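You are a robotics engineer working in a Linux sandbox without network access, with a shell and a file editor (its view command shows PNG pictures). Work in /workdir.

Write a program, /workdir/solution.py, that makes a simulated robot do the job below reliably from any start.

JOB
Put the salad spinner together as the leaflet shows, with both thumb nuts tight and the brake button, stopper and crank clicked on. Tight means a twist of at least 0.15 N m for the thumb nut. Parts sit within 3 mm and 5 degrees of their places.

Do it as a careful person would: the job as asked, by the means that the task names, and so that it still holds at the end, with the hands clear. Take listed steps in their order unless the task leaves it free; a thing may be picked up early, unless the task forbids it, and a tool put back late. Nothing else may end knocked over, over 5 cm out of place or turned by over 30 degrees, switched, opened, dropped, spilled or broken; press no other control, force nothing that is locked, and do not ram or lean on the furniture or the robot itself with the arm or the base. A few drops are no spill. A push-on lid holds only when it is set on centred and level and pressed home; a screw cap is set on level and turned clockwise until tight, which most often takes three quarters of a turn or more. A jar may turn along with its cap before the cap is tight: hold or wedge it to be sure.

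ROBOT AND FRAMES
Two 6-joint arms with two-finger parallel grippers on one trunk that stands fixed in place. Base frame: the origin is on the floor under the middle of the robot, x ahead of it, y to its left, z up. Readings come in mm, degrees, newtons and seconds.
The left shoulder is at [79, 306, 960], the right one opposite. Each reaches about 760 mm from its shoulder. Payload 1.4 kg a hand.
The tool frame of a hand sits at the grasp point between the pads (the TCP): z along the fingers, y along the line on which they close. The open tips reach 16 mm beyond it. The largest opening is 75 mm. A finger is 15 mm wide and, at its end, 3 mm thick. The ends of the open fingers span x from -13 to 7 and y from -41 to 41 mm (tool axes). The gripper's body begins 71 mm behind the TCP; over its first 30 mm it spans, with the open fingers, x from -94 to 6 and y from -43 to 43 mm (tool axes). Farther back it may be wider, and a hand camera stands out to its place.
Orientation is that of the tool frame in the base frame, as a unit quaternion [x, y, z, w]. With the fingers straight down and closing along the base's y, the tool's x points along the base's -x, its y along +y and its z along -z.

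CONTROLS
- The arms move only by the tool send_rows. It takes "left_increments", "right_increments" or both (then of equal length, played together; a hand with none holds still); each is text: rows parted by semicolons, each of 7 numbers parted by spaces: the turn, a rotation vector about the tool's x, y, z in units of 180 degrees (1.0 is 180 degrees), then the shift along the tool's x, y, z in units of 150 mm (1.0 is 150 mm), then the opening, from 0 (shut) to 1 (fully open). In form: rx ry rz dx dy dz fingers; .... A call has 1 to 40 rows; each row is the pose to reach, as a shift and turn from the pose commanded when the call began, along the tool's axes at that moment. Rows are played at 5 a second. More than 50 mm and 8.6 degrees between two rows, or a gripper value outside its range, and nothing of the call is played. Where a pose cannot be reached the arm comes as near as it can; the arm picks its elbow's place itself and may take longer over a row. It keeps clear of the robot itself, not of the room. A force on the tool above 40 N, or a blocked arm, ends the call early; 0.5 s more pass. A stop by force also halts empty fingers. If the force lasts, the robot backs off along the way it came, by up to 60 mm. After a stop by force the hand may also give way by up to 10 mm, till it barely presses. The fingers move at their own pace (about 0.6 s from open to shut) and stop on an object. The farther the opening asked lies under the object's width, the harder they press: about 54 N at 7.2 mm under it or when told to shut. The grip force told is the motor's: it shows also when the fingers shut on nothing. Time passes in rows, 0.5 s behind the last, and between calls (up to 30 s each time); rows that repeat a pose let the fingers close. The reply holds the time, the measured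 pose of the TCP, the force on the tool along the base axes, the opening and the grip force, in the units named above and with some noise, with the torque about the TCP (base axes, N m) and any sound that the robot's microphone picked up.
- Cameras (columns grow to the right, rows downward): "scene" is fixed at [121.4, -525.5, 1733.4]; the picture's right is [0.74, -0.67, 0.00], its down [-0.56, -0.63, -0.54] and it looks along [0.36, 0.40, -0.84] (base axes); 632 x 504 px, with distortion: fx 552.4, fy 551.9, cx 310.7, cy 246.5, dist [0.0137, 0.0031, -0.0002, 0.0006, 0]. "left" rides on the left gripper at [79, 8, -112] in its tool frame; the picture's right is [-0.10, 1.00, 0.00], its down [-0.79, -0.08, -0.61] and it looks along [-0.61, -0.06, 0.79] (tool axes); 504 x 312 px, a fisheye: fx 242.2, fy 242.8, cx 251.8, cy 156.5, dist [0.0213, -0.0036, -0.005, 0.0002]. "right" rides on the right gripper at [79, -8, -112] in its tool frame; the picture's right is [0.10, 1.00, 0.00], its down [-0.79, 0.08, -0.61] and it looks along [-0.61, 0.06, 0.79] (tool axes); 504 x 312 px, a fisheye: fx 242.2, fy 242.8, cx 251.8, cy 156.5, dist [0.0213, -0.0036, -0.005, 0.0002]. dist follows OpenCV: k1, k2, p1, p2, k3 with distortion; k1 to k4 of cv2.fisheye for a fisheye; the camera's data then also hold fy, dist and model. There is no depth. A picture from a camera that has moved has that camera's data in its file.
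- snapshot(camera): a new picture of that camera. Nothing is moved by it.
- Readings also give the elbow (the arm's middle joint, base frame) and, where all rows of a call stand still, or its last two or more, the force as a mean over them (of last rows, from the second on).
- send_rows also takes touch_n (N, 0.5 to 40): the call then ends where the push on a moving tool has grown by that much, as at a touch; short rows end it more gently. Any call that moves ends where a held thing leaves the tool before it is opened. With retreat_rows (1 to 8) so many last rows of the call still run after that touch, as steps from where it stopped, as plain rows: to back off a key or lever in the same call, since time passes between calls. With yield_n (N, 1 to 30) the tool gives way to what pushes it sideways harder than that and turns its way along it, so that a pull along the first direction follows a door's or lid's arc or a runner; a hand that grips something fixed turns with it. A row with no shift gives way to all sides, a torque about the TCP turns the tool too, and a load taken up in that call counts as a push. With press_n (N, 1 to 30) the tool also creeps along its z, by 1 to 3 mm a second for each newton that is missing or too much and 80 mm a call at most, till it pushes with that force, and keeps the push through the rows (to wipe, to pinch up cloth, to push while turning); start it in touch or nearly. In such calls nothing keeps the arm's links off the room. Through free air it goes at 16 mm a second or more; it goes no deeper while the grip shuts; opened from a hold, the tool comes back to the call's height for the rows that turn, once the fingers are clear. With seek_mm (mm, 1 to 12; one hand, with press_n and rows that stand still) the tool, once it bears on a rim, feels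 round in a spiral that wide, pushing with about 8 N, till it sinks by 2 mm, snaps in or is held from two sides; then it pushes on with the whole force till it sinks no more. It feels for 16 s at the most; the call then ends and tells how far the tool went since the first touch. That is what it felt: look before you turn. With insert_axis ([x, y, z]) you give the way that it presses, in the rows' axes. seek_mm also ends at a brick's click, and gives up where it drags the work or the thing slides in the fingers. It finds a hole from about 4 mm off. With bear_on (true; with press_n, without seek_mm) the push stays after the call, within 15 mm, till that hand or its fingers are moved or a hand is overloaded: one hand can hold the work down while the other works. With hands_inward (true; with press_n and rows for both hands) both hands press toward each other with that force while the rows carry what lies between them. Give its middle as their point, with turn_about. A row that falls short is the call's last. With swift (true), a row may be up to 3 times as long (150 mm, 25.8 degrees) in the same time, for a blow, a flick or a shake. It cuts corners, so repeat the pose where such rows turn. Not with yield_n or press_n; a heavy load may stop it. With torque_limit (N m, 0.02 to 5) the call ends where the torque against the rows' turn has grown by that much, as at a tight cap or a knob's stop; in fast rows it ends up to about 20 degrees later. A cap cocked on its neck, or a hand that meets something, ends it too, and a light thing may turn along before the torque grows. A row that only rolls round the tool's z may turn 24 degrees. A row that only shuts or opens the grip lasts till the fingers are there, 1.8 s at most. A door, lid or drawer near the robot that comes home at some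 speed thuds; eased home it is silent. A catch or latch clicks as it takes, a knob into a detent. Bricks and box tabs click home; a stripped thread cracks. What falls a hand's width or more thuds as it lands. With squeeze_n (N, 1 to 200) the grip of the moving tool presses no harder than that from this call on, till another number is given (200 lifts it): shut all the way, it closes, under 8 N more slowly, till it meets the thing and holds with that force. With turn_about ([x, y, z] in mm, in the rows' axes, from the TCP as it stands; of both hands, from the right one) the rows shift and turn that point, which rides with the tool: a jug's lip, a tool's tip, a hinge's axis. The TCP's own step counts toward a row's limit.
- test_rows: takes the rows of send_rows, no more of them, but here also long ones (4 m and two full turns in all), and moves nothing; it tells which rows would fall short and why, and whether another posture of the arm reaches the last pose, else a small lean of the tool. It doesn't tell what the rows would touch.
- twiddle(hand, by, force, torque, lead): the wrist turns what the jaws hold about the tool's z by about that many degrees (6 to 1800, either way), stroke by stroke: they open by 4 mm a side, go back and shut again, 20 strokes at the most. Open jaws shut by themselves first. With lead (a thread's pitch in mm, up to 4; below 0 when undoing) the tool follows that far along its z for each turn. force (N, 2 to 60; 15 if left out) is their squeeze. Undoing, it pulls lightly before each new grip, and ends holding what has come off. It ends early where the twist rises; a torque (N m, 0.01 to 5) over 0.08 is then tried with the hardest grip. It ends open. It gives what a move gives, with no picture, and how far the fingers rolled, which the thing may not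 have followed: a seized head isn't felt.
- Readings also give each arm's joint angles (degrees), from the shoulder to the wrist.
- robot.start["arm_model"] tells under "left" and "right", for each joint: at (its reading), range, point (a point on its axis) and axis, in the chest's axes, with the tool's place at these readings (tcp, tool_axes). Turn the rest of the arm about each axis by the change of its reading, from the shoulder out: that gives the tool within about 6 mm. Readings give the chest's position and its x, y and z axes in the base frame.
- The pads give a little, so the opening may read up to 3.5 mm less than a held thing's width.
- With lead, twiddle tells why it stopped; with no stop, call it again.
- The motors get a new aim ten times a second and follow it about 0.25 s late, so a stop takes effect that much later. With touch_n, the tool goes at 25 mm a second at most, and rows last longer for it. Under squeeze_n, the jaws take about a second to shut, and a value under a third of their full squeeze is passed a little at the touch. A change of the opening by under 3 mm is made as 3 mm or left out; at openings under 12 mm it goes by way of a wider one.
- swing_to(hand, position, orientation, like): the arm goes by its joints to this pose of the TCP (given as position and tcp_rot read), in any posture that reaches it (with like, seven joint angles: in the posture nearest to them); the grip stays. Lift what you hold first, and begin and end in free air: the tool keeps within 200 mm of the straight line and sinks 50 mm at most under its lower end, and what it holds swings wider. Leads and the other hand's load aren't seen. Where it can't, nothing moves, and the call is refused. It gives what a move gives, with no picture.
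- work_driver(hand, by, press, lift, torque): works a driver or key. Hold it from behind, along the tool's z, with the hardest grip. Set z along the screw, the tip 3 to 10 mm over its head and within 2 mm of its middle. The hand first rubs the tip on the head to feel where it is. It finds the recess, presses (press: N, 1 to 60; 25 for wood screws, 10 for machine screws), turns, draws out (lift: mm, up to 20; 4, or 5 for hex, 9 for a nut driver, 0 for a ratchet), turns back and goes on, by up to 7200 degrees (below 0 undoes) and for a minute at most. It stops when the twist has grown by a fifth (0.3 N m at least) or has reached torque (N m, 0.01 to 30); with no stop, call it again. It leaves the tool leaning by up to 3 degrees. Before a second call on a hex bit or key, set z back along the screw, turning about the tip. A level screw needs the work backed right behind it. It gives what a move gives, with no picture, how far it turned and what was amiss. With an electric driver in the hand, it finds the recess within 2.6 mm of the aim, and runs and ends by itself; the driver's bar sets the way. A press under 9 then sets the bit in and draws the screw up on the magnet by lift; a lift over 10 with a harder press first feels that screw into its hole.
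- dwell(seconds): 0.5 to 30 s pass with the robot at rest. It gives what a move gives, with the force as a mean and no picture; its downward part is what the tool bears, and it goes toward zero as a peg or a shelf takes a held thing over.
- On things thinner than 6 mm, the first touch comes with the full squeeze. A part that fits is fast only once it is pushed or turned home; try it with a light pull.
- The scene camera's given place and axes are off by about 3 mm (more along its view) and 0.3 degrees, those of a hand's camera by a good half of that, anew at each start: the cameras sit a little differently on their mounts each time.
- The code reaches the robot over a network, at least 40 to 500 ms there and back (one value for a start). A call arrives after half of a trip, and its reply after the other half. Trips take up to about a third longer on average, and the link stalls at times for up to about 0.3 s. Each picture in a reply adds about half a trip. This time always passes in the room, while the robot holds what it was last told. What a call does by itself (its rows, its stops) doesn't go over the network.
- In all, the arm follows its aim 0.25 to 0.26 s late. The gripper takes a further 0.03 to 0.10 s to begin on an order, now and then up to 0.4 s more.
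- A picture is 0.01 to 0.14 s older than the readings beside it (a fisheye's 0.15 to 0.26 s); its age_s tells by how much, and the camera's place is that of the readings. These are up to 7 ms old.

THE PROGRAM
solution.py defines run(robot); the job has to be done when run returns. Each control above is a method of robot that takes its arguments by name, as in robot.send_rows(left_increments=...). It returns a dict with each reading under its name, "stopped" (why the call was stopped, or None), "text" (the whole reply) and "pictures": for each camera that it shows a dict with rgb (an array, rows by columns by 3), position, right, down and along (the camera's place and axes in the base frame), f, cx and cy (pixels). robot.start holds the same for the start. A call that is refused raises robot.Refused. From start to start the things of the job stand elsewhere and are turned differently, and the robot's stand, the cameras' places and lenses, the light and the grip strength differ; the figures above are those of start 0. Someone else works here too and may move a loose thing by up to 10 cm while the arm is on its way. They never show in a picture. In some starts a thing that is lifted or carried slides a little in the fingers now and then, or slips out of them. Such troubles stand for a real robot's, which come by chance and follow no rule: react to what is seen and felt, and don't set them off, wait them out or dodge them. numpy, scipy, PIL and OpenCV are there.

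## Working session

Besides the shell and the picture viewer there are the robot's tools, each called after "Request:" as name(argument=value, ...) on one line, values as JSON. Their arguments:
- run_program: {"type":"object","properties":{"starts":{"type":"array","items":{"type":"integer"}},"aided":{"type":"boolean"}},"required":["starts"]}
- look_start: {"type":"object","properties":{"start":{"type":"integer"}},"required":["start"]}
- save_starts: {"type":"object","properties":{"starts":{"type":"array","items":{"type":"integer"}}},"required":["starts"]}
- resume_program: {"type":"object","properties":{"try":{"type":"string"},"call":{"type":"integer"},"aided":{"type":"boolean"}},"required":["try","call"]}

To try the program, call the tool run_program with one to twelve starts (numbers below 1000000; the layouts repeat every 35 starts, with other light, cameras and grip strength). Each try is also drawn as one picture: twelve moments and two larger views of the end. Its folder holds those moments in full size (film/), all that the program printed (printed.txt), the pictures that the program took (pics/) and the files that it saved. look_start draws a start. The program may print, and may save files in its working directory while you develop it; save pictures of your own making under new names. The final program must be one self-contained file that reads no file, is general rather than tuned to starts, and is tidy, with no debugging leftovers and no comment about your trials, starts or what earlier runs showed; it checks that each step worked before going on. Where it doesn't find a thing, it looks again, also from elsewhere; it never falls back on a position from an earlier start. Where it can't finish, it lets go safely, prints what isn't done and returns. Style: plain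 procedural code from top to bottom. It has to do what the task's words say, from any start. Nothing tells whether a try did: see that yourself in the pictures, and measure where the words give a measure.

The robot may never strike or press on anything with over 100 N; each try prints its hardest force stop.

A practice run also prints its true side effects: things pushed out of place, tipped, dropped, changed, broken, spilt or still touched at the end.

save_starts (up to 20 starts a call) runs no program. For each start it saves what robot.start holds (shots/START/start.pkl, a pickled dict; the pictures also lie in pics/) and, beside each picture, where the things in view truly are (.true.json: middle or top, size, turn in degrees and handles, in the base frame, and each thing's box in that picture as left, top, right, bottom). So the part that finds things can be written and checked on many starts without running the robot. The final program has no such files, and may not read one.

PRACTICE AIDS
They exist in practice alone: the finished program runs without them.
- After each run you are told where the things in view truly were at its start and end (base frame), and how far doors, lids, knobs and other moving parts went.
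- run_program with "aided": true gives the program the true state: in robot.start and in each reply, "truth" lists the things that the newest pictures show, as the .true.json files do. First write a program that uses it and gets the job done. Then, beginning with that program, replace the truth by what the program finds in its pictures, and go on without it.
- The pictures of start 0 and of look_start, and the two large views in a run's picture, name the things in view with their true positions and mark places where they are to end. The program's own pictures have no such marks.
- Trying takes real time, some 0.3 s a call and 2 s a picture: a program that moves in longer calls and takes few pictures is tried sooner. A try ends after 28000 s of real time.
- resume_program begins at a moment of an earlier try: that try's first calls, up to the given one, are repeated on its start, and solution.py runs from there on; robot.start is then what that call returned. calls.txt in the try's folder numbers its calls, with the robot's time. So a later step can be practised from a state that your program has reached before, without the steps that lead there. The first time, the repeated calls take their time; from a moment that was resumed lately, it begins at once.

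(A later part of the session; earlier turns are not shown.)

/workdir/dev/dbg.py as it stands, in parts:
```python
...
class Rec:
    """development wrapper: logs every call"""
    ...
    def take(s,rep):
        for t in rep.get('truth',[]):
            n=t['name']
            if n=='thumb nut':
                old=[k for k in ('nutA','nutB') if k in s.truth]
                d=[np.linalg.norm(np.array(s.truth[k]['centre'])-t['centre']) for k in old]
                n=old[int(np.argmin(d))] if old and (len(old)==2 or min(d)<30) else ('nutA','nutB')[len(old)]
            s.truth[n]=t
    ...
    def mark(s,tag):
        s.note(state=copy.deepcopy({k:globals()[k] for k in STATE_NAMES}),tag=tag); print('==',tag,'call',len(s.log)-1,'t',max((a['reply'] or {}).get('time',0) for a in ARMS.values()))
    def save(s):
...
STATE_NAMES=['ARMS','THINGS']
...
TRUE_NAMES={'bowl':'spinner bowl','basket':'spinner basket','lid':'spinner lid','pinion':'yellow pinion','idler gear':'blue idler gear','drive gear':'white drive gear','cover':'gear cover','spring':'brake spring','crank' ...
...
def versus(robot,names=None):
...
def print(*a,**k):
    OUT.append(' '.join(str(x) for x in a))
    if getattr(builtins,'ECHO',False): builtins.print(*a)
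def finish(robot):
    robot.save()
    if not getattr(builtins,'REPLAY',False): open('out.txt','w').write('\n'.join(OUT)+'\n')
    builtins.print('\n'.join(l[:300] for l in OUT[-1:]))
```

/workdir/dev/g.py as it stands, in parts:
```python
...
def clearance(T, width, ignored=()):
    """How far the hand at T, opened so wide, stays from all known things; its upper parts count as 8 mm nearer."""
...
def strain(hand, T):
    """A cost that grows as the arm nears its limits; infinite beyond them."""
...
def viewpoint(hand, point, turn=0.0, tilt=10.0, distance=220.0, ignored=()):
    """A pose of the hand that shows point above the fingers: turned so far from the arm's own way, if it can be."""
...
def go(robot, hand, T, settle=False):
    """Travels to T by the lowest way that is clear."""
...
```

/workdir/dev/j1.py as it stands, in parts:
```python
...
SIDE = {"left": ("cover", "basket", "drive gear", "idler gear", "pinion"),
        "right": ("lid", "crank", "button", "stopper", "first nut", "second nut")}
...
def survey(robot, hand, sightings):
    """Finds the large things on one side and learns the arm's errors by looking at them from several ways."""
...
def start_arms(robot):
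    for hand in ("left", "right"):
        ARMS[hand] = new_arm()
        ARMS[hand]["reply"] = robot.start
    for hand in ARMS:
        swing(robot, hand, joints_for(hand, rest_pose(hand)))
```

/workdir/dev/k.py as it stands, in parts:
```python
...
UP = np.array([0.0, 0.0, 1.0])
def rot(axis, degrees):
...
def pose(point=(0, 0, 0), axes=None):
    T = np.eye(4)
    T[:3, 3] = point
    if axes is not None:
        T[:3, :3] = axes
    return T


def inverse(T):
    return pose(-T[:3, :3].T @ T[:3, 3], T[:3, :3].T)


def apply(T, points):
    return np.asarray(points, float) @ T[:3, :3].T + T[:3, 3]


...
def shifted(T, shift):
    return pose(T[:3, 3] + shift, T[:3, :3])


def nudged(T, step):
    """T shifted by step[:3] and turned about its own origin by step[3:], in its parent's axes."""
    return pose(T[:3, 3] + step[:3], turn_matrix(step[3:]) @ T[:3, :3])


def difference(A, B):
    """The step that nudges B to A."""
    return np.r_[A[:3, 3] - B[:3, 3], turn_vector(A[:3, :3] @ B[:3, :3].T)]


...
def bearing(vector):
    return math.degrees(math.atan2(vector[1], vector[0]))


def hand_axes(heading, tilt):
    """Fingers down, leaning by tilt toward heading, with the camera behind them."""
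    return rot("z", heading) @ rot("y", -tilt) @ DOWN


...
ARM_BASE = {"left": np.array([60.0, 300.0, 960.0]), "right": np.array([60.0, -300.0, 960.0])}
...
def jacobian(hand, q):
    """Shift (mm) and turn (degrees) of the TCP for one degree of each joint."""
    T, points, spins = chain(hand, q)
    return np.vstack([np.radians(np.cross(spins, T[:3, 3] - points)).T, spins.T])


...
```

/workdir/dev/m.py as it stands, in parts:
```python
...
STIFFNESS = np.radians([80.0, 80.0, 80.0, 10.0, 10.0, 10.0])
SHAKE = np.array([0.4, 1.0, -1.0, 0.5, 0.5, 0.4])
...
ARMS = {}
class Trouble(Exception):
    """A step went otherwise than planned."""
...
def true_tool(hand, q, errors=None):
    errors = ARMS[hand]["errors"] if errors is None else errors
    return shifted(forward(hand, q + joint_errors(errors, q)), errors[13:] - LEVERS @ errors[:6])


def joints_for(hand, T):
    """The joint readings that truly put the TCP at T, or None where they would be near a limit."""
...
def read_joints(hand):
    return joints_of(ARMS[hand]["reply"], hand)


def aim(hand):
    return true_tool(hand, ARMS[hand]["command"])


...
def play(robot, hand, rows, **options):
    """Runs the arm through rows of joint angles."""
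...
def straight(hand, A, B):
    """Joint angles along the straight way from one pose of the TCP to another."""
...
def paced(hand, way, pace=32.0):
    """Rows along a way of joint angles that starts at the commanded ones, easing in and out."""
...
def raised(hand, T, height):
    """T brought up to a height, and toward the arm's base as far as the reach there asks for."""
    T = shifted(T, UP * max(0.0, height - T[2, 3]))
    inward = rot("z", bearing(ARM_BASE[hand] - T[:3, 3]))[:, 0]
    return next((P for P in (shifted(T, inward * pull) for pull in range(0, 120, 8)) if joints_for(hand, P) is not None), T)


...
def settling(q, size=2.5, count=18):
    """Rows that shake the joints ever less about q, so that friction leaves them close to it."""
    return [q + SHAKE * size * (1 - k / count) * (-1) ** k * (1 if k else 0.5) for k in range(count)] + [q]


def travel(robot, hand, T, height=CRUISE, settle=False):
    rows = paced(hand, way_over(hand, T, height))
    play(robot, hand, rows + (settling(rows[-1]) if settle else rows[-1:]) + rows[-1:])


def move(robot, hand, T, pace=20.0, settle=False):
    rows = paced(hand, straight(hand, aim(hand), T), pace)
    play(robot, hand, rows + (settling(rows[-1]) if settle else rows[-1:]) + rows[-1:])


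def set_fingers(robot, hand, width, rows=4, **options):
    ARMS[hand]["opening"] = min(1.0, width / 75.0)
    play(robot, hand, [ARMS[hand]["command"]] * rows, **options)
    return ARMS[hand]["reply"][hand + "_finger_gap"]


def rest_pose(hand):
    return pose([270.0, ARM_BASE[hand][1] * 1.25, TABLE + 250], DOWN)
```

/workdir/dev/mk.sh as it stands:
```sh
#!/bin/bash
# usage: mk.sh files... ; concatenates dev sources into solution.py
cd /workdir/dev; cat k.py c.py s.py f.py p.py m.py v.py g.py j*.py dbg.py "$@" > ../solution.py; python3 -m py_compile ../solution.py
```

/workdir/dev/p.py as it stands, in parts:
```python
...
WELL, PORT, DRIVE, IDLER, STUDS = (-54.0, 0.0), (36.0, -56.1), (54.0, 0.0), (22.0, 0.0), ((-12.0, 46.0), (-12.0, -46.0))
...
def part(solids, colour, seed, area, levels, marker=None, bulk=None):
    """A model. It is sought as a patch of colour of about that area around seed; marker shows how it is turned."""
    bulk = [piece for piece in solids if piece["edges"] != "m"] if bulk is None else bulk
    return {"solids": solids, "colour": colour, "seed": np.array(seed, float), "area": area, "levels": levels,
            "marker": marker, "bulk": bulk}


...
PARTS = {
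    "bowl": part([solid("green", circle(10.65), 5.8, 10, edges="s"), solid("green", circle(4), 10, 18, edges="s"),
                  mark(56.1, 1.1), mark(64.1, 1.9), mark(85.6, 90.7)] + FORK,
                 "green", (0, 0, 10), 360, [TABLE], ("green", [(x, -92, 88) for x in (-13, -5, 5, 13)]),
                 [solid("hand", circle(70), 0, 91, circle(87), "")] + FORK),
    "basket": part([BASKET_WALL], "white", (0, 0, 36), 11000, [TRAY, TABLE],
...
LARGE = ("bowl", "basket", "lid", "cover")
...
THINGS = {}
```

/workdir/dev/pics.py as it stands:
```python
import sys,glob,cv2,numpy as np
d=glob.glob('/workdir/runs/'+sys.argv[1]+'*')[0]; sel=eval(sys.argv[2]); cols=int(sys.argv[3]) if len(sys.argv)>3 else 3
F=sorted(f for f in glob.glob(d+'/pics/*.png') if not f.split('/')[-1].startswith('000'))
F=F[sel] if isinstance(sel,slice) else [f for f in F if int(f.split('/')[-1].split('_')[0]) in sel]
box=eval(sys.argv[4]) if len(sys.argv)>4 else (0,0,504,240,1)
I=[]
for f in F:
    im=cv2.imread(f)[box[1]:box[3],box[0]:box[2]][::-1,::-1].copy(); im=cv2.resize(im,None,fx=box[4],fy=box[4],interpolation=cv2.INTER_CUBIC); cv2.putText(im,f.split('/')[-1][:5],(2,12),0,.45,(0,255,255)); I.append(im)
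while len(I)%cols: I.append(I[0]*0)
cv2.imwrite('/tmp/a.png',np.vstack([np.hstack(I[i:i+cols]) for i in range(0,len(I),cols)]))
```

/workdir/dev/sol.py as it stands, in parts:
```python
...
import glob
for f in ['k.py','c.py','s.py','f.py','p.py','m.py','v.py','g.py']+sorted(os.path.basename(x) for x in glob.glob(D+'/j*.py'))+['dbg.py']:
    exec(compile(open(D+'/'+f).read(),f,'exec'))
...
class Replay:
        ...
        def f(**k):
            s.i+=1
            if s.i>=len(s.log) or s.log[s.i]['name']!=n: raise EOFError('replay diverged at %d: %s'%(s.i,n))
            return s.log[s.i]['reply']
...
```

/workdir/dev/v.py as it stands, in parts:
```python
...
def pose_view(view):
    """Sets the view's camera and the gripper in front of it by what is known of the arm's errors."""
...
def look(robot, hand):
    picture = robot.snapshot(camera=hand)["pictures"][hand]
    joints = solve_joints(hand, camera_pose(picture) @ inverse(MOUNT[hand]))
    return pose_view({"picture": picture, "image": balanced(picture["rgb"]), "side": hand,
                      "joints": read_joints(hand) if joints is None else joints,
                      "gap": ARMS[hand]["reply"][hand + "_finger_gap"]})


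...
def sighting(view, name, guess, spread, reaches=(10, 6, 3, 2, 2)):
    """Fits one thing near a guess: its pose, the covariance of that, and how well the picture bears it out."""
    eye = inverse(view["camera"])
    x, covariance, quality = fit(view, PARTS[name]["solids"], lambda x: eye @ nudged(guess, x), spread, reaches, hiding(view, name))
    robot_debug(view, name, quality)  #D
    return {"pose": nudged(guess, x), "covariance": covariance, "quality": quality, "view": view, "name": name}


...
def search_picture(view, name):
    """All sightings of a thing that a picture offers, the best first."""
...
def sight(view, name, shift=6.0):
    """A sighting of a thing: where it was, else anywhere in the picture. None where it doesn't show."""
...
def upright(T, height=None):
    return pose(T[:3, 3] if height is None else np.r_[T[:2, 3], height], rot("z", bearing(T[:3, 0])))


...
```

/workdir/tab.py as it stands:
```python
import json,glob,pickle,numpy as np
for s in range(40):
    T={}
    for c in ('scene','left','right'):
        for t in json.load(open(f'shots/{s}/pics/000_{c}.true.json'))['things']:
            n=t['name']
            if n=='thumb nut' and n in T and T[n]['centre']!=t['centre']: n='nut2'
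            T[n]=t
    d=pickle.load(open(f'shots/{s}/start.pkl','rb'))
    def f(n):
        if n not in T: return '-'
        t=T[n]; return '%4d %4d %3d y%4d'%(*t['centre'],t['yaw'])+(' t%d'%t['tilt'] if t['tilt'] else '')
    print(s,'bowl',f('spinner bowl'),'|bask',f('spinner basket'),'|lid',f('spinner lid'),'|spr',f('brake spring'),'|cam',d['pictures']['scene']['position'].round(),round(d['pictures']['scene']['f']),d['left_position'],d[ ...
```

View /workdir/start0/pics/000_scene.png

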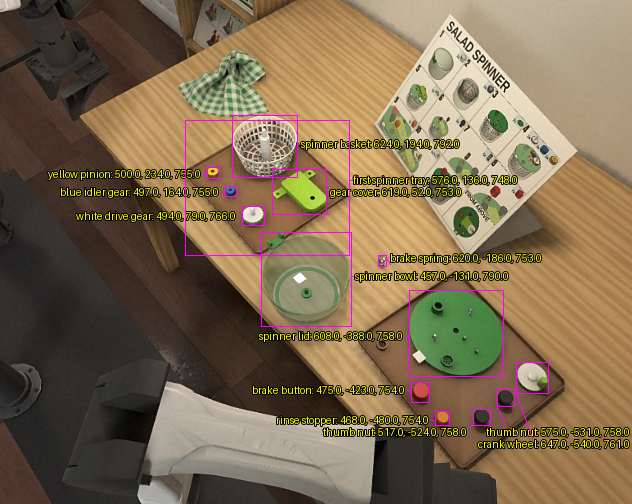

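```bash
cd /workdir; ls runs/011_start18 | head; head -5 runs/011_start18/calls.txt | cut -c1-200; tail -2 runs/011_start18/calls.txt | cut -c1-200; cat runs/011_start18/out.txt; python3 - <<'E'
import pickle
L=pickle.load(open('runs/011_start18/log.pkl','rb'))
print(len(L)); 
for e in L[1:6]: print(e['name'], list(e['reply'].get('pictures',{})), e['reply']['text'][:600].replace('\n',' | '))
print(L[0]['reply'].get('truth',[])[:3])
E
sed -n '/def draw/,/def rectify/p' dev/lib.py; python3 tab.py 2>/dev/null | head -40
```

```text
calls.txt
film
film.png
log.pkl
out.txt
pics
printed.txt
solution.py
1 1.5 s swing_to
2 2.6 s swing_to
3 4.8 s send_rows
4 4.9 s snapshot
5 8.2 s send_rows
43 74.0 s snapshot
44 78.3 s send_rows
cal right [('bowl', 0.84, 1.3), ('lid', 0.71, 6.0)]
cal right [('bowl', 0.93, 3.7)]
cal right []
cal right [('bowl', 0.82, 2.9), ('lid', 0.75, 2.4)]
cal right [('bowl', 0.96, 1.0), ('lid', 0.65, 1.5)]
cal right [('bowl', 0.79, 0.8)]
cal right [('lid', 0.74, 1.6)]
cal right [('lid', 0.78, 3.8)]
cal right [('lid', 0.76, 3.0)]
cal right [('bowl', 0.92, 1.4), ('lid', 0.82, 2.5)]
cal left [('cover', 0.84, 5.4), ('basket', 0.89, 1.3)]
cal left [('bowl', 0.84, 2.7), ('cover', 0.98, 1.2)]
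cal left [('bowl', 0.86, 3.5)]
cal left [('bowl', 0.91, 3.4)]
cal left [('cover', 0.94, 2.4)]
cal left [('bowl', 0.9, 2.6)]
cal left [('cover', 0.97, 2.5)]
cal left [('cover', 0.96, 4.6)]
cal left [('bowl', 0.78, 2.5), ('cover', 0.97, 1.6), ('basket', 0.84, 1.8)]
cal left [('bowl', 0.79, 10.7), ('cover', 0.97, 2.4), ('basket', 0.85, 2.0)]
misfit bo11 li4 bo3 bo3 li1 bo2 li3 bo1 li1 li3 li3 bo1 li2 co6 ba3 bo2 co2 bo4 bo4 co4 bo3 co5 co5 bo2 co1 ba1 bo11 co2 ba2
[-1.6  0.3 -0.3  0.9 -0.5 -0.3  1.7  1.  -4.4  0.1  0.1 -0.   0.  -1.   0.9 -2. ]
[-1.3 -0.   0.6  4.7 -0.3  1.7  0.3  1.7 -1.3 -0.1 -0.  -0.  -0.   1.  -0.9 -2.6]
vs truth: bowl [-16.8  -9.7   0. ] y-2.0; lid [-23.3 -13.3   0. ] y-1.4; basket [-6.8 -7.9  0. ]; cover [-11.2  -9.4   0. ] y-1.4
== survey call 44 t 78.3
45
swing_to [] time: 1.5 | left_position: [272.7, 375.0, 989.9] | left_tcp_rot: [-0.018, 1.0, 0.005, -0.004] | left_force: [1.9, 1.1, 1.9] | left_ft_torque: [0.01, -0.02, -0.02] | left_finger_gap: 74.9 | left_grip_force: 0.1 | left_joint angles: [-16.2, -0.7, 0.0, 103.1, 77.9, 90.7, -14.1] | left_elbow: [76.1, 305.0, 1223.9] | right_position: [333.9, -300.7, 1009.0] | right_tcp_rot: [-0.008, 1.0, 0.006, 0.001] | right_force: [0.5, -0.8, 0.1] | right_ft_torque: [0.02, -0.02, 0.0] | right_finger_gap: 74.9 | right_grip_force: 0.1 | right_joint angles: [-0.4, 10.3, 0.0, 86.8, 82.9, 89.3, -1.2] | right_elbow: [127.0, -300.0, 1219.9] | chest posit
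swing_to [] time: 2.6 | left_position: [272.4, 376.3, 989.9] | left_tcp_rot: [-0.003, 1.0, 0.005, -0.004] | left_force: [2.2, 0.8, 1.0] | left_ft_torque: [0.01, 0.04, 0.02] | left_finger_gap: 74.9 | left_grip_force: 0.0 | left_joint angles: [-16.2, -0.7, 0.0, 103.1, 77.9, 90.6, -15.9] | left_elbow: [76.1, 305.0, 1223.9] | right_position: [267.7, -372.1, 991.2] | right_tcp_rot: [0.014, 1.0, 0.005, -0.013] | right_force: [0.9, -0.8, 1.4] | right_ft_torque: [0.0, 0.0, 0.0] | right_finger_gap: 74.9 | right_grip_force: 0.0 | right_joint angles: [-16.3, -0.7, 0.0, 103.0, 79.2, 89.9, -14.7] | right_elbow: [76.0, -305.0, 1224.0] | chest position:
send_rows [] time: 4.8 | left_position: [272.3, 376.3, 989.9] | left_tcp_rot: [-0.003, 1.0, 0.005, -0.004] | left_force: [1.9, 0.5, -0.1] | left_mean force: [1.57, 0.21, 0.69] | left_ft_torque: [0.01, 0.01, 0.01] | left_finger_gap: 74.9 | left_grip_force: 0.1 | left_joint angles: [-16.2, -0.7, 0.0, 103.2, 77.9, 90.6, -15.9] | left_elbow: [76.1, 305.0, 1223.9] | right_position: [367.5, -300.6, 1001.7] | right_tcp_rot: [-0.002, 0.999, 0.002, 0.047] | right_force: [-1.9, 0.2, -0.9] | right_mean force: [-1.96, -0.2, -0.93] | right_ft_torque: [0.01, -0.03, 0.01] | right_finger_gap: 74.9 | right_grip_force: 0.1 | right_joint angles: [-0.2, 12.7,
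snapshot ['right'] taken
send_rows [] time: 8.2 | left_position: [272.1, 376.2, 989.8] | left_tcp_rot: [-0.003, 1.0, 0.005, -0.004] | left_force: [1.2, 0.9, 1.3] | left_mean force: [1.32, 0.44, 0.64] | left_ft_torque: [-0.03, 0.0, 0.01] | left_finger_gap: 74.9 | left_grip_force: 0.0 | left_joint angles: [-16.2, -0.7, 0.0, 103.2, 77.9, 90.6, -15.9] | left_elbow: [76.1, 305.0, 1223.9] | right_position: [364.0, -64.0, 998.6] | right_tcp_rot: [-0.318, 0.941, 0.037, 0.108] | right_force: [-2.6, -0.8, -2.0] | right_mean force: [-2.46, -2.0, -1.06] | right_ft_torque: [-0.01, 0.01, -0.03] | right_finger_gap: 74.9 | right_grip_force: 0.1 | right_joint angles: [37.8, 23.3, 
[{'name': 'spinner bowl', 'centre': [427.0, -169.0, 790.0], 'size': [172.0, 184.0, 101.0], 'yaw': 172.0, 'tilt': 0, 'foot_top_z': [740.0, 841.0]}, {'name': 'spinner basket', 'centre': [417.0, 204.0, 792.0], 'size': [144.0, 140.0, 95.0], 'yaw': -91.0, 'tilt': 0, 'foot_top_z': [744.0, 839.0]}, {'name': 'spinner lid', 'centre': [472.0, -394.0, 758.0], 'size': [175.0, 188.0, 28.0], 'yaw': -92.0, 'tilt': 0, 'foot_top_z': [744.0, 772.0]}]
def draw(view,sc=3,box=None,size=None):
    im=np.clip(view['image'],0,255).astype(np.uint8)
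    P=np.vstack([m[0]['pixel'] for m in view['matches']])
    if box is None:
        c=(P.min(0)+P.max(0))/2; r=(P.max(0)-P.min(0)).max()/2+8; box=(c[0]-r,c[1]-r,c[0]+r,c[1]+r)
    if size: sc=size/(box[2]-box[0])
    A=np.array([[sc,0,-sc*box[0]],[0,sc,-sc*box[1]]],float)
    im=cv2.warpAffine(im,A,(int(round(sc*(box[2]-box[0]))),int(round(sc*(box[3]-box[1])))),flags=cv2.INTER_CUBIC)
    for e,t,w in view['matches']:
        for p,q,ww,cr in zip(e['pixel'],t,w,e['crease']):
            a=((p-box[:2])*sc*16).astype(int);b=((q-box[:2])*sc*16).astype(int)
            if ww>.2: cv2.line(im,tuple(a),tuple(b),(0,255,255),1,cv2.LINE_AA,4)
            cv2.circle(im,tuple(a),10,((255,255,0) if cr else (255,0,255)) if ww>.2 else (255,0,0),-1,cv2.LINE_AA,4)
    return im
def sheet(ims,cols,out='/tmp/a.png'):
    h=max(i.shape[0] for i in ims);w=max(i.shape[1] for i in ims)
    W=np.zeros((h*((len(ims)+cols-1)//cols),w*cols,3),np.uint8)
    for k,i in enumerate(ims): W[h*(k//cols):h*(k//cols)+i.shape[0],w*(k%cols):w*(k%cols)+i.shape[1]]=i
    cv2.imwrite(out,W[:,:,::-1])
def rectify(view,T,x0,x1,y0,y1,z,res):
0 bowl  457 -131 790 y 178 |bask  624  194 792 y -92 |lid  608 -388 758 y -97 |spr  620 -186 753 y  48 |cam [ 121. -526. 1733.] 552 [300.4, 392.2, 974.3] [199.9, -515.0, 976.9] ['first spinner tray']
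1 bowl  429   49 790 y-107 |bask  477  388 792 y -87 |lid  484 -235 758 y -73 |spr  493  -90 753 y -99 |cam [  36.  852. 1209.] 687 [294.1, 157.4, 1018.5] [311.5, -113.8, 978.2] ['second spinner tray', 'first spinner tray']
2 bowl  561  -20 790 y  66 |bask  563  349 792 y -91 |lid  622 -284 758 y -92 |spr  413  -71 753 y-175 |cam [ 100.  837. 1113.] 662 [315.6, 108.4, 978.3] [249.8, -479.7, 1001.4] ['first spinner tray']
3 bowl  426  -79 790 y -74 |bask  496  295 792 y -90 |lid  491 -312 758 y -86 |spr  301 -245 753 y 167 |cam [  -8.  749. 1197.] 643 [268.9, 44.8, 1010.3] [329.9, -215.4, 977.8] ['second spinner tray', 'first spinner tray']
4 bowl  412  -34 790 y  86 |bask  561  309 792 y -87 |lid  541 -272 758 y -84 |spr  363 -158 753 y-103 |cam [ 125.  675. 1468.] 687 [313.1, 108.7, 978.5] [356.2, -229.9, 977.6] ['second spinner tray', 'first spinner tray']
5 bowl  487   -5 790 y -89 |bask  484  327 792 y -86 |lid  500 -301 758 y -91 |spr  446 -120 753 y 105 |cam [ 128.  854. 1217.] 643 [252.6, 100.9, 1012.9] [292.8, -157.4, 976.3] ['second spinner tray', 'first spinner tray']
6 bowl  417    7 790 y -70 |bask  546  345 792 y -90 |lid  566 -237 758 y -84 |spr  416 -196 757 y  53 |cam [-312.  541. 1804.] 687 [309.3, 120.6, 978.7] [256.5, -473.8, 1008.7] ['first spinner tray', 'second spinner tray']
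7 bowl  536  -24 790 y -91 |bask  529  322 792 y -94 |lid  524 -306 758 y -89 |spr  354  -94 753 y -55 |cam [ 246. -204. 1875.] 583 [278.3, 433.7, 975.1] [240.3, -486.3, 975.2] ['first spinner tray', 'second spinner tray']
8 bowl  524 -144 790 y -92 |bask  565  217 792 y -93 |lid  523 -374 758 y -90 |spr  390 -204 753 y  62 |cam [-2.000e+00 -1.790e+02  2.177e+03] 671 [301.0, 391.9, 974.7] [316.1, -235.2, 996.9] ['second spinner tray', 'first spinner tray', 'green napkin']
9 bowl  402 -107 790 y -85 |bask  442  225 792 y -92 |lid  416 -380 758 y -86 |spr  439 -225 753 y-116 |cam [  98.  735. 1230.] 687 [272.2, 16.3, 979.3] [279.8, -333.5, 976.8] ['second spinner tray', 'first spinner tray']
10 bowl  524   35 790 y 115 |bask  576  403 792 y -90 |lid  598 -206 758 y -85 |spr  400 -109 753 y -32 |cam [ 358. -560. 1699.] 507 [297.8, 149.8, 1012.2] [268.6, -457.2, 974.3] ['first spinner tray', 'second spinner tray']
11 bowl  476  -17 790 y -88 |bask  491  320 792 y -93 |lid  500 -237 758 y -94 |spr  329  -84 753 y 144 |cam [  57. -116. 2178.] 687 [260.7, 74.7, 1016.1] [284.6, -172.4, 1016.8] ['second spinner tray', 'first spinner tray']
12 bowl  517   16 790 y-153 |bask  520  383 792 y -88 |lid  539 -249 758 y -87 |spr  355  -98 753 y-105 |cam [ 312.  940. 1346.] 591 [306.7, 127.6, 977.9] [260.7, -470.0, 974.1] ['first spinner tray', 'second spinner tray']
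13 bowl  439  -28 790 y  17 |bask  432  330 792 y -88 |lid  449 -287 758 y -93 |spr  306 -211 757 y-120 |cam [ 449.  782. 1545.] 545 [261.8, 81.4, 1010.3] [280.7, -179.9, 1020.4] ['second spinner tray', 'first spinner tray']
14 bowl  555  -72 790 y -78 |bask  565  260 792 y -88 |lid  608 -370 758 y-101 |spr  447 -207 753 y -85 |cam [ 212.  724. 1406.] 626 [261.4, 71.3, 979.7] [336.7, -203.1, 976.4] ['first spinner tray', 'second spinner tray']
15 bowl  471   -9 790 y  90 |bask  516  328 792 y -89 |lid  518 -276 758 y -91 |spr  471 -146 753 y 140 |cam [-698. 1684. 1803.] 687 [309.3, 121.3, 978.5] [289.4, -166.2, 977.2] ['first spinner tray', 'second spinner tray']
16 bowl  411  -64 790 y -87 |bask  538  282 792 y -93 |lid  525 -320 758 y -90 |spr  586 -153 753 y 161 |cam [-693. 1612. 1764.] 687 [270.9, 32.2, 979.5] [324.7, -222.3, 977.8] ['second spinner tray', 'first spinner tray']
17 bowl  371  -36 790 y -17 |bask  446  345 792 y -90 |lid  464 -277 758 y -88 |spr  278 -183 753 y-123 |cam [  79.  875. 1212.] 687 [260.4, 74.1, 979.7] [295.3, -154.7, 977.7] ['second spinner tray', 'first spinner tray']
18 bowl  427 -169 790 y 172 |bask  417  204 792 y -91 |lid  472 -394 758 y -92 |spr  288 -267 753 y  84 |cam [ 120.  746. 1219.] 687 [272.4, 8.3, 981.0] [333.9, -301.1, 1009.0] ['first spinner tray', 'second spinner tray', 'salad spinner leaflet']
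19 bowl  478 -144 790 y -90 |bask  514  174 792 y -86 |lid  523 -454 758 y -88 |spr  377 -276 753 y-158 |cam [  89.  718. 1874.] 680 [273.0, 3.0, 980.0] [175.8, -527.4, 975.1] ['first spinner tray', 'second spinner tray']
20 bowl  447 -109 790 y  18 |bask  463  256 792 y -90 |lid  498 -388 758 y -95 |spr  299 -326 753 y  24 |cam [ -42.  386. 1626.] 594 [272.1, 26.4, 979.4] [321.1, -271.7, 977.7] ['second spinner tray', 'first spinner tray']
21 bowl  456  -85 790 y 165 |bask  496  245 792 y -90 |lid  494 -366 758 y -88 |spr  461 -223 753 y-150 |cam [ 394.  704. 1477.] 588 [272.9, 4.9, 980.8] [324.7, -224.9, 977.7] ['second spinner tray', 'first spinner tray']
22 bowl  533   -6 790 y 102 |bask  614  335 792 y -91 |lid  581 -288 758 y -88 |spr  409 -213 753 y  66 |cam [ 273. -103. 1883.] 497 [275.0, 443.2, 975.1] [248.7, -480.3, 975.1] ['second spinner tray', 'first spinner tray']
23 bowl  471   -5 790 y -84 |bask  516  315 792 y -89 |lid  511 -268 758 y -98 |spr  515 -124 753 y   5 |cam [ 145.  816. 1156.] 687 [304.9, 132.9, 977.0] [306.1, -133.7, 1002.1] ['first spinner tray', 'second spinner tray']
24 bowl  406   -7 790 y  -7 |bask  475  345 792 y -86 |lid  521 -274 758 y-103 |spr  303 -177 753 y-122 |cam [  20.    4. 1489.] 256 [304.8, 131.5, 1009.1] [248.7, -107.8, 1023.0] ['first spinner tray', 'second spinner tray']
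25 bowl  536  -18 790 y -97 |bask  560  363 792 y -88 |lid  611 -267 758 y -97 |spr  454 -189 753 y -68 |cam [ 425. -576. 1725.] 493 [315.8, 101.9, 978.9] [253.9, -473.9, 974.6] ['first spinner tray', 'second spinner tray']
26 bowl  430 -146 790 y -87 |bask  411  236 792 y -88 |lid  438 -375 758 y -84 |spr  254 -222 753 y  33 |cam [-152.  653. 1190.] 687 [269.4, -13.2, 978.5] [323.0, -323.0, 977.1] ['second spinner tray', 'first spinner tray']
27 bowl  580   41 790 y  83 |bask  572  397 792 y -88 |lid  601 -240 758 y -90 |spr  450  -20 753 y -94 |cam [ 115.  190. 2197.] 644 [303.7, 134.2, 978.4] [267.4, -461.8, 976.4] ['first spinner tray', 'second spinner tray']
28 bowl  514   54 790 y -89 |bask  556  369 792 y -90 |lid  542 -197 758 y -83 |spr  368  -60 753 y 108 |cam [ 170.  916. 1841.] 687 [260.5, 470.2, 993.7] [267.6, -456.6, 1023.8] ['first spinner tray', 'second spinner tray']
29 bowl  408 -146 790 y  65 |bask  469  197 792 y -90 |lid  480 -395 758 y -78 |spr - |cam [-214.  560. 1804.] 687 [272.7, 1.8, 980.9] [177.0, -529.3, 1023.1] ['first spinner tray', 'second spinner tray']
30 bowl  372  -15 790 y-113 |bask  489  340 792 y -88 |lid  504 -268 758 y -81 |spr  551  -81 753 y -74 |cam [ 215.  898. 1148.] 648 [262.1, 79.3, 1009.8] [286.1, -171.7, 1001.0] ['second spinner tray', 'first spinner tray']
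31 bowl  598   43 790 y  76 |bask  583  399 792 y -89 |lid  597 -210 758 y -76 |spr  422  -35 753 y  81 |cam [ 127.  981. 1750.] 687 [260.6, 469.8, 974.0] [264.7, -457.0, 974.0] ['first spinner tray', 'second spinner tray']
32 bowl  466  -53 790 y   0 |bask  546  295 792 y -90 |lid  513 -333 758 y -79 |spr  434 -194 753 y  -1 |cam [  13.  805. 1109.] 687 [287.2, 418.3, 975.5] [314.8, -237.1, 977.3] ['second spinner tray', 'first spinner tray']
33 bowl  386  -59 790 y -95 |bask  460  267 792 y -91 |lid  449 -284 758 y -85 |spr  257 -209 753 y-109 |cam [  -6.  765. 1065.] 687 [266.6, 59.7, 978.4] [308.2, -245.8, 976.7] ['second spinner tray', 'first spinner tray']
34 bowl  464   -1 790 y 112 |bask  568  343 792 y -92 |lid  586 -247 758 y -91 |spr  438 -212 757 y -48 |cam [  62.  875. 1143.] 687 [317.3, 110.8, 977.6] [255.5, -476.1, 1015.3] ['first spinner tray', 'second spinner tray']
35 bowl  457 -131 790 y 178 |bask  624  194 792 y -92 |lid  608 -388 758 y -97 |spr  620 -186 753 y  48 |cam [ 424.  684. 1563.] 580 [300.6, 391.8, 976.1] [200.1, -515.5, 977.1] ['first spinner tray']
36 bowl  429   49 790 y-107 |bask  477  388 792 y -87 |lid  484 -235 758 y -73 |spr  493  -90 753 y -99 |cam [  25. -433. 1686.] 514 [262.5, 462.0, 978.1] [312.5, -115.2, 978.1] ['first spinner tray', 'second spinner tray', 'green napkin']
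37 bowl  561  -20 790 y  66 |bask  562  349 792 y -91 |lid  622 -283 758 y -92 |spr  413  -71 753 y-175 |cam [ 319. -296. 1849.] 643 [259.2, 82.7, 1006.5] [250.3, -479.6, 981.3] ['first spinner tray', 'second spinner tray']
38 bowl  426  -79 790 y -74 |bask  496  295 792 y -90 |lid  491 -312 758 y -86 |spr  301 -245 753 y 167 |cam [   4.  767. 1158.] 662 [264.3, 59.9, 980.3] [337.4, -294.1, 977.5] ['second spinner tray', 'first spinner tray']
39 bowl  412  -34 790 y  86 |bask  561  309 792 y -87 |lid  541 -272 758 y -84 |spr  363 -158 753 y-103 |cam [  69. -175. 2178.] 687 [282.8, 434.4, 976.3] [295.4, -153.7, 977.2] ['second spinner tray', 'first spinner tray']
```

```bash
cd /workdir/dev; cat > h.py <<'E'


# ---------------------------------------------------------------- handling

def grip(point, width, turns=None, cost=0.0):
    """The fingertips go down to point, either side of a part so wide; turns lists the headings that suit it."""
    return {"point": np.array(point, float), "width": width, "turns": turns, "cost": cost}


GRIPS = {
    "basket": [grip((0, 0, 55), 21)],
    "lid": [grip(WELL + (3,), 21.6)],
    "drive gear": [grip((0, 0, 14), 8, range(0, 360, 60))],
    "idler gear": [grip((0, 0, 2.5), 20)],
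    "pinion": [grip((0, 0, 2.5), 21, range(30, 360, 60))],
    "cover": [grip((x, 0, 5), 55.6, (0, 180)) for x in (20, 35, 50)],
    "first nut": [grip((0, 0, 16), 24.3)],
    "spring": [grip((0, 0, 15), 11)],
    "button": [grip((0, 0, 9), 28)],
    "stopper": [grip((0, 0, 10), 21.4)],
    "crank": [grip((0, 0, 3), 52.4, (0, 180))],
}
GRIPS["second nut"] = GRIPS["first nut"]


def grip_pose(T, point, heading, tilt):
    axes = hand_axes(heading, tilt)
    tips = np.array([[7.0, 0.0, 16.0], [-4.0, 0.0, 16.0]]) @ axes[2]
    return pose(apply(T, point) - np.r_[10 * axes[:2, 2], tips.min()], axes)


def pose_cost(hand, name, T, width):
    cost = strain(hand, T) + strain(hand, shifted(T, UP * 45)) / 2
    return cost + max(0.0, 7 - clearance(T, width, [name])) ** 2 / 2 if cost < 60 else math.inf


def plan_carry(hand, name, goals):
    """The best grip on a part and the best of its goals, with the TCP's pose on the part."""
    T, choices = THINGS[name], []
    yaw = bearing(T[:3, 0])
    for choice in GRIPS[name]:
        ahead = bearing(apply(T, choice["point"]) - ARM_BASE[hand])
        for heading in ahead + np.arange(-90, 91, 15) if choice["turns"] is None else yaw + np.array(choice["turns"]):
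            for tilt in (-8, 0, 8, 16, 24, 32, 40):
                tool = grip_pose(T, choice["point"], heading, tilt)
                hold = inverse(T) @ tool
                for goal in goals:
                    choices.append((choice["cost"] + (tilt / 16) ** 2 + 1.5 * (strain(hand, tool) + strain(hand, goal @ hold)),
                                    len(choices), choice, hold, goal))
    best = (math.inf,)
    for bound, number, choice, hold, goal in sorted(choices)[:150]:
        if bound < best[0] + 3:
            cost = bound - 1.5 * (strain(hand, T @ hold) + strain(hand, goal @ hold))
            cost += pose_cost(hand, name, T @ hold, choice["width"] + 16) + pose_cost(hand, name, goal @ hold, choice["width"] + 8)
            best = min(best, (cost, number, choice, hold, goal))
    if best[0] == math.inf:
        raise Trouble("the %s hand can't carry the %s there" % (hand, name))
    print('plan',name,'cost %.1f'%best[0],'q',joints_for(hand,T@best[3]).round(),joints_for(hand,best[4]@best[3]).round(),'tilt %.0f'%np.degrees(np.arccos(-best[3][2,2])))  #D
    return best[2:]


def turned_goals(T, step=15):
    return [T @ pose(axes=rot("z", turn)) for turn in range(0, 360, step)]


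def shaken(hand, T, speed=2.5, size=1.5):
    """Rows along the straight way to T that shake the joints, so that friction doesn't lead them off it."""
    here = aim(hand)
    step = difference(T, here)
    count = 2 * int(max(np.linalg.norm(step[:3]), 3 * np.linalg.norm(step[3:])) / speed / 2) + 2
    way = [straight(hand, P, P)[0] for P in (nudged(here, step * (k + 1) / count) for k in range(count))]
    return [q + SHAKE * size * (-1) ** k for k, q in enumerate(way)]


def pushing(hand, q, force):
    """The aim that makes the arm, resting at q, push down with that force."""
    return q - np.degrees(jacobian(hand, q)[2]) / 1000 * force / STIFFNESS


def pick(robot, hand, name, choice, hold):
    arm = ARMS[hand]
    arm["opening"] = min(1.0, (choice["width"] + 22) / 75)
    for height in (60, 30):
        above = THINGS[name] @ hold
        go(robot, hand, shifted(above, UP * height))
        seen = sight(look(robot, hand), name)
        if seen is None:
            raise Trouble("the %s isn't where it was" % name)
        print('pick look',name,'q%.2f'%seen['quality'],difference(seen['pose'],THINGS[name]).round(1))  #D
        THINGS[name] = upright(seen["pose"])
    T = THINGS[name] @ hold
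    rows = paced(hand, straight(hand, aim(hand), shifted(T, UP * 14)), 12)
    play(robot, hand, rows + settling(rows[-1], 2.0, 6))
    rows = shaken(hand, T)
    play(robot, hand, rows + settling(straight(hand, T, T)[0], 1.5, 8))
    print('landed',difference(true_tool(hand,read_joints(hand)),T).round(1))  #D
    gap = set_fingers(robot, hand, 0, 6)
    arm["held"] = (name, inverse(true_tool(hand, read_joints(hand))) @ THINGS[name])
    print('gap',gap,'moved',difference(true_tool(hand,read_joints(hand)),T).round(1))  #D
    del THINGS[name]
    rows = shaken(hand, shifted(T, UP * 16), 4.0)
    play(robot, hand, rows)
    move(robot, hand, raised(hand, T, T[2, 3] + 60))
    see_held(look(robot, hand))


def see_held(view):
    """Measures how the part sits in the hand."""
    arm = ARMS[view["side"]]
    name, place = arm["held"]
    seen = sighting(view, name, view["tool"] @ place, [2, 2, 1.5, 1.5, 1.5, 4 if PARTS[name]["marker"] else 0.01], (6, 4, 3, 2, 2))
    print('held',name,'q%.2f'%seen['quality'],difference(inverse(view['tool'])@seen['pose'],place).round(1),'sd',np.sqrt(np.diag(seen['covariance'])).round(1))  #D
    if seen["quality"] > 0.5:
        arm["held"] = (name, inverse(view["tool"]) @ seen["pose"])
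    return seen


def release(robot, hand, slack=10.0):
    arm = ARMS[hand]
    play(robot, hand, settling(read_joints(hand), 1.5, 6))
    name, place = arm["held"]
    THINGS[name], arm["held"] = upright(true_tool(hand, read_joints(hand)) @ place), None
    set_fingers(robot, hand, arm["reply"][hand + "_finger_gap"] + slack)
    play(robot, hand, shaken(hand, shifted(aim(hand), UP * 20), 5.0))
    move(robot, hand, raised(hand, aim(hand), aim(hand)[2, 3] + 35))
E
sed -i 's/v.py g.py j\*.py/v.py g.py h.py j*.py/' mk.sh; sed -i "s/'v.py','g.py'\]/'v.py','g.py','h.py']/" sol.py
cat > res.py <<'E'
"""res.py RUN TAG : writes st.py holding the state marked TAG in that run, prints the call number"""
import sys,glob,pickle,zlib,base64
d=glob.glob('/workdir/runs/'+sys.argv[1]+'*')[0]
L=pickle.load(open(d+'/log.pkl','rb'))
for i,e in enumerate(L):
    n=e.get('note',{})
    if n.get('tag')==sys.argv[2]:
        S=n['state']; first=L[0].get('first',0)
        for a in S['ARMS'].values(): a['reply']={k:v for k,v in a['reply'].items() if k not in('pictures','truth','text')}
        S['FIRST']=first+i; S['TRUTH']=n.get('truth',{})
        open('/workdir/dev/st.py','w').write('STATE=%r\n'%base64.b64encode(zlib.compress(pickle.dumps(S))))
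        print(d.split('/')[-1],'call',first+i)
E
python3 - <<'E'
import re
s=open('dbg.py').read()
s=s.replace("tag=tag);","tag=tag,truth=copy.deepcopy(s.truth));")
s=s.replace("len(s.log)-1,'t'","len(s.log)-1+s.log[0].get('first',0),'t'")
s+='''
def resume(robot):
    robot=Rec(robot); S=pickle.loads(zlib.decompress(base64.b64decode(STATE)))
    for k in STATE_NAMES: globals()[k].clear(); globals()[k].update(S.get(k,{}))
    robot.log[0]['first']=S['FIRST']; robot.truth=S['TRUTH']; robot.take(robot.start)
    return robot
def tell(robot,*names):
    for n in names:
        t=robot.truth.get(TRUE_NAMES.get(n,n))
        if t: print('  true',n,t['centre'],'yaw',t.get('yaw'),'tilt',t.get('tilt'),t['foot_top_z'])
'''
open('dbg.py','w').write(s)
E
cat > r1.py <<'E'
def run(robot):
    robot = Rec(robot)
    try:
        start_arms(robot)
        sightings = []
        views = survey(robot, "right", sightings) + survey(robot, "left", sightings)
        for view in views:
            pose_view(view)
        for hand in SIDE:
            for name in SIDE[hand]:
                if name not in LARGE:
                    found=[(s['quality'],s['pose']) for v in views if v['side']==hand for s in search_picture(v,name) if all(np.linalg.norm((s['pose']-T)[:2,3])>20 for T in THINGS.values())]
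                    if found: THINGS[name]=upright(max(found,key=lambda f:f[0])[1])
        print('misfit',' '.join('%s%.0f'%(s['name'][:2],s['misfit']) for s in sightings)); [print(a['errors'].round(1)) for a in ARMS.values()]
        versus(robot); robot.mark('survey')
    except Exception:
        print(traceback.format_exc()[-700:])
    finish(robot)
E
./mk.sh r1.py
```

```text
(no output)
```

Request:
run_program(starts=[33], aided=true)

```text
start 33: the program ran to its end; ended at 76 s after 44 calls; force stops 0; side effects: none; picture: runs/012_start33/film.png
truly, at the start (base frame, mm): spinner bowl middle [386.0, -59.0, 790.0], turned -95.0 degrees; spinner basket middle [460.0, 267.0, 792.0], turned -91.0 degrees; spinner lid middle [449.0, -284.0, 758.0], turned -85.0 degrees; yellow pinion middle [335.0, 304.0, 755.0], turned -91.0 degrees; blue idler gear middle [334.0, 234.0, 755.0], turned -91.0 degrees; white drive gear middle [332.0, 149.0, 766.0], turned -91.0 degrees; gear cover middle [458.0, 125.0, 753.0], turned -91.0 degrees; brake spring middle [257.0, -209.0, 753.0], turned -109.0 degrees; thumb nut middle [445.0, -431.0, 758.0], turned -85.0 degrees; thumb nut middle [387.0, -435.0, 758.0], turned -85.0 degrees; crank wheel middle [518.0, -424.0, 761.0], turned -85.0 degrees; brake button middle [325.0, -345.0, 754.0], turned -85.0 degrees; rinse stopper middle [330.0, -402.0, 754.0], turned -85.0 degrees; second spinner tray middle [425.0, -332.0, 747.0], turned -85.0 degrees; first spinner tray middle [413.0, 208.0, 748.0], turned -91.0 degrees
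truly, at the end (base frame, mm): spinner bowl middle [386.0, -59.0, 790.0], turned -95.0 degrees; spinner basket middle [460.0, 267.0, 792.0], turned -91.0 degrees; spinner lid middle [449.0, -284.0, 758.0], turned -85.0 degrees; yellow pinion middle [335.0, 304.0, 755.0], turned -91.0 degrees; blue idler gear middle [334.0, 234.0, 755.0], turned -91.0 degrees; white drive gear middle [332.0, 149.0, 766.0], turned -91.0 degrees; gear cover middle [458.0, 125.0, 753.0], turned -91.0 degrees; brake spring middle [257.0, -209.0, 753.0], turned -109.0 degrees; thumb nut middle [445.0, -431.0, 758.0], turned -85.0 degrees; thumb nut middle [387.0, -435.0, 758.0], turned -85.0 degrees; crank wheel middle [518.0, -424.0, 761.0], turned -85.0 degrees; brake button middle [325.0, -345.0, 754.0], turned -85.0 degrees; rinse stopper middle [330.0, -402.0, 754.0], turned -85.0 degrees; second spinner tray middle [425.0, -332.0, 747.0], turned -85.0 degrees; first spinner tray middle [413.0, 208.0, 748.0], turned -91.0 degrees; green napkin middle [571.0, 508.0, 757.0], its own corners [[652.0, 569.0, 741.0], [596.0, 468.0, 741.0], [578.0, 362.0, 741.0], [459.0, 589.0, 741.0]], 40% lying open
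== survey call 44 t 76.0
```

```bash
cd /workdir/dev; cat ../runs/012_start33/out.txt; cat >> h.py <<'E'


def held_pose(hand):
    return true_tool(hand, read_joints(hand)) @ ARMS[hand]["held"][1]


def press(robot, hand, force, count=10, size=1.5):
    """Pushes down from where the hand is, shaking, and gives way as the part sinks."""
    q = read_joints(hand)
    play(robot, hand, [pushing(hand, q, force * min(1.0, (k + 1) / 4)) + SHAKE * size * (-1) ** k for k in range(count)]
         + [pushing(hand, q, force)])


def lower(robot, hand, goal, entry):
    T = goal @ inverse(ARMS[hand]["held"][1])
    rows = paced(hand, straight(hand, aim(hand), shifted(T, UP * (entry + 3))), 12)
    play(robot, hand, rows + settling(rows[-1], 2.2, 12))
    print('at entry',difference(held_pose(hand),goal).round(1))  #D
    rows = shaken(hand, T, 2.0)
    play(robot, hand, rows + settling(straight(hand, T, T)[0], 1.5, 6))
    print('lowered',difference(held_pose(hand),goal).round(1),ARMS[hand]['reply'][hand+'_force'])  #D


def locate(robot, hand, name, turn=0.0, tilt=10.0, distance=220.0):
    go(robot, hand, viewpoint(hand, apply(THINGS[name], PARTS[name]["seed"]), turn, tilt, distance, [name]))
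    seen = sight(look(robot, hand), name)
    if seen is None:
        raise Trouble("the %s isn't where it was" % name)
    print('locate',name,'q%.2f'%seen['quality'],difference(seen['pose'],THINGS[name]).round(1))  #D
    THINGS[name] = upright(seen["pose"])
E
cat > r2.py <<'E'
def run(robot):
    robot = resume(robot)
    try:
        hand='left'
        locate(robot,hand,'bowl',0,5,240)
        choice,hold,goal=plan_carry(hand,'basket',turned_goals(shifted(THINGS['bowl'],UP*10)))
        pick(robot,hand,'basket',choice,hold); tell(robot,'basket'); robot.mark('basket held')
        go(robot,hand,shifted(goal@hold,UP*100))
        v=look(robot,hand); see_held(v); s=sight(v,'bowl'); print('bowl',s and (s['quality'],difference(s['pose'],THINGS['bowl']).round(1))); tell(robot,'basket')
        move(robot,hand,shifted(goal@inverse(ARMS[hand]['held'][1]),UP*30))
        v=look(robot,hand); see_held(v); s=sight(v,'bowl'); print('bowl',s and (s['quality'],difference(s['pose'],THINGS['bowl']).round(1))); tell(robot,'basket','bowl')
        lower(robot,hand,goal,14)
        for k in range(3):
            press(robot,hand,5); print('pressed',difference(held_pose(hand),goal).round(1),ARMS[hand]['reply'][hand+'_force'])
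        look(robot,hand); tell(robot,'basket','bowl')
        release(robot,hand)
        v=look(robot,hand); tell(robot,'basket','bowl'); s=sight(v,'basket'); print(s and (s['quality'],difference(s['pose'],goal).round(1)))
        travel(robot,hand,rest_pose(hand))
        robot.mark('basket')
    except Exception:
        print(traceback.format_exc()[-700:])
    finish(robot)
E
python3 res.py 012 survey; ./mk.sh st.py r2.py
```

```text
misfit bo6 li4 bo3 li2 bo4 li3 bo4 li3 bo4 li3 li2 li2 bo5 li4 bo7 co4 ba2 bo2 co3 ba1 bo3 co1 bo3 co3 ba5 bo5 bo6 co2 co4 ba3 co1 ba4 bo4 co3 ba2
[-0.2 -0.6  0.3 -1.  -0.4  1.3  1.6  0.1 -3.4 -0.1 -0.2 -0.   0.   0.2 -0.3  0.5]
[ 0.6 -0.8  1.2  1.4 -0.2  1.1  1.7  0.5 -2.2 -0.1  0.  -0.  -0.  -0.2  0.3  0.7]
vs truth: bowl [-2.  -0.3  0. ] y-0.2; lid [-1.1 -0.2  0. ] y-0.3; basket [-1.   1.6  0. ]; cover [-1.5  0.8  0. ] y0.4; drive gear [-1.5  2.4 -1. ]; idler gear [-2.6  1.   0. ]; pinion [ 0.   0.3 -8.8]; crank [ 0.2  0.1 -1.3] y0.2; button [-0.5 -1.5 -1.4]; stopper [-0.2 -0.3  0.6]; first nut [0.  0.4 0.2]; second nut [ 0.4  0.3 -1.9]
== survey call 44 t 76.0
012_start33 call 44
```

Request:
resume_program(try="012_start33", call=44, aided=true)

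```text
start 33: the program ran to its end; ended at 134 s after 28 calls; force stops 0; side effects: none; picture: runs/013_start33/film.png
truly, at the start (base frame, mm): spinner bowl middle [386.0, -59.0, 790.0], turned -95.0 degrees; spinner basket middle [460.0, 267.0, 792.0], turned -91.0 degrees; spinner lid middle [449.0, -284.0, 758.0], turned -85.0 degrees; yellow pinion middle [335.0, 304.0, 755.0], turned -91.0 degrees; blue idler gear middle [334.0, 234.0, 755.0], turned -91.0 degrees; white drive gear middle [332.0, 149.0, 766.0], turned -91.0 degrees; gear cover middle [458.0, 125.0, 753.0], turned -91.0 degrees; brake spring middle [257.0, -209.0, 753.0], turned -109.0 degrees; thumb nut middle [445.0, -431.0, 758.0], turned -85.0 degrees; thumb nut middle [387.0, -435.0, 758.0], turned -85.0 degrees; crank wheel middle [518.0, -424.0, 761.0], turned -85.0 degrees; brake button middle [325.0, -345.0, 754.0], turned -85.0 degrees; rinse stopper middle [330.0, -402.0, 754.0], turned -85.0 degrees; second spinner tray middle [425.0, -332.0, 747.0], turned -85.0 degrees; first spinner tray middle [413.0, 208.0, 748.0], turned -91.0 degrees
truly, at the end (base frame, mm): spinner bowl middle [386.0, -59.0, 790.0], turned -95.0 degrees; spinner basket middle [391.0, -60.0, 798.0], turned -127.0 degrees; spinner lid middle [449.0, -284.0, 758.0], turned -85.0 degrees; yellow pinion middle [335.0, 304.0, 755.0], turned -91.0 degrees; blue idler gear middle [334.0, 234.0, 755.0], turned -91.0 degrees; white drive gear middle [332.0, 149.0, 766.0], turned -91.0 degrees; gear cover middle [458.0, 125.0, 753.0], turned -91.0 degrees; brake spring middle [257.0, -209.0, 753.0], turned -109.0 degrees; thumb nut middle [445.0, -431.0, 758.0], turned -85.0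 degrees; thumb nut middle [387.0, -435.0, 758.0], turned -85.0 degrees; crank wheel middle [518.0, -424.0, 761.0], turned -85.0 degrees; brake button middle [325.0, -345.0, 754.0], turned -85.0 degrees; rinse stopper middle [330.0, -402.0, 754.0], turned -85.0 degrees; second spinner tray middle [425.0, -332.0, 747.0], turned -85.0 degrees; first spinner tray middle [413.0, 208.0, 748.0], turned -91.0 degrees; green napkin middle [571.0, 508.0, 757.0], its own corners [[652.0, 569.0, 741.0], [596.0, 468.0, 741.0], [578.0, 362.0, 741.0], [459.0, 589.0, 741.0]], 40% lying open
== basket call 72 t 134.2
```

```bash
cd /workdir/dev; cat ../runs/013_start33/out.txt; python3 pics.py 013 "slice(0,9)" 3
```

```text
locate bowl q0.88 [-0.2 -1.3  0.9 -0.4  0.3  0.1]
plan basket cost 545.5 q [ -5.  32.  12. -58.   1.  -1.] [-47.  50. -23. -43.   2.   5.] tilt 16
pick look basket q0.86 [ 1.6 -1.1 -1.8  0.  -0.3  0. ]
pick look basket q0.86 [-0.6 -0.7 -0.7 -0.1 -0.1 -0. ]
landed [ 2.1 -0.4  6.8  0.  -0.7  0.1]
gap 20.6 moved [ 2.  -0.7  6.8 -0.1 -0.7  0.1]
held basket q0.75 [-0.8  0.4 -0.  -0.2 -0.1  0.1] sd [0.2 0.1 0.2 0.1 0.2 0. ]
  true basket [450.0, 267.0, 828.0] yaw -91.0 tilt 3 [777.0, 880.0]
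== basket held call 56 t 98.6
held basket q0.68 [-0.1  0.1  0.1  0.  -0.  -0. ] sd [0.2 0.2 0.2 0.2 0.2 0. ]
bowl (0.9565217391304348, array([ 0.1,  0.4, -1.3, -0.1,  0.4,  0.1]))
  true basket [389.0, -60.0, 895.0] yaw -128.0 tilt 0 [846.0, 943.0]
held basket q0.85 [ 0.2 -0.  -0.1  0.   0.1 -0. ] sd [0.2 0.2 0.1 0.2 0.2 0. ]
bowl (0.9232409381663114, array([-0.3, -0.2, -0.1, -0.2,  0.3,  0.1]))
  true basket [391.0, -62.0, 839.0] yaw -128.0 tilt 0 [791.0, 887.0]
  true bowl [386.0, -59.0, 790.0] yaw -95.0 tilt 0 [740.0, 841.0]
at entry [-0.8  0.8 20.4 -0.1  0.2 -0.2]
lowered [ 0.1 -0.3  6.7 -0.3 -0.2 -0.3] [-0.6, 0.4, -0.8]
pressed [-0.6  0.6  0.1 -0.1 -0.1 -0.3] [-1.2, 0.3, 0.6]
pressed [-0.   1.2 -0.3 -0.1 -0.1 -0.2] [-1.1, 0.1, 5.7]
pressed [ 0.1  1.   0.1 -0.2 -0.2 -0.2] [-0.7, 0.7, 4.1]
  true basket [391.0, -60.0, 798.0] yaw -127.0 tilt 0 [749.0, 846.0]
  true bowl [386.0, -59.0, 790.0] yaw -95.0 tilt 0 [740.0, 841.0]
  true basket [391.0, -60.0, 798.0] yaw -127.0 tilt 0 [750.0, 845.0]
  true bowl [386.0, -59.0, 790.0] yaw -95.0 tilt 0 [740.0, 841.0]
(0.7765151515151516, array([-1.2, -0.9,  1.1, -0.7, -0. , -0.2]))
== basket call 72 t 134.2
```

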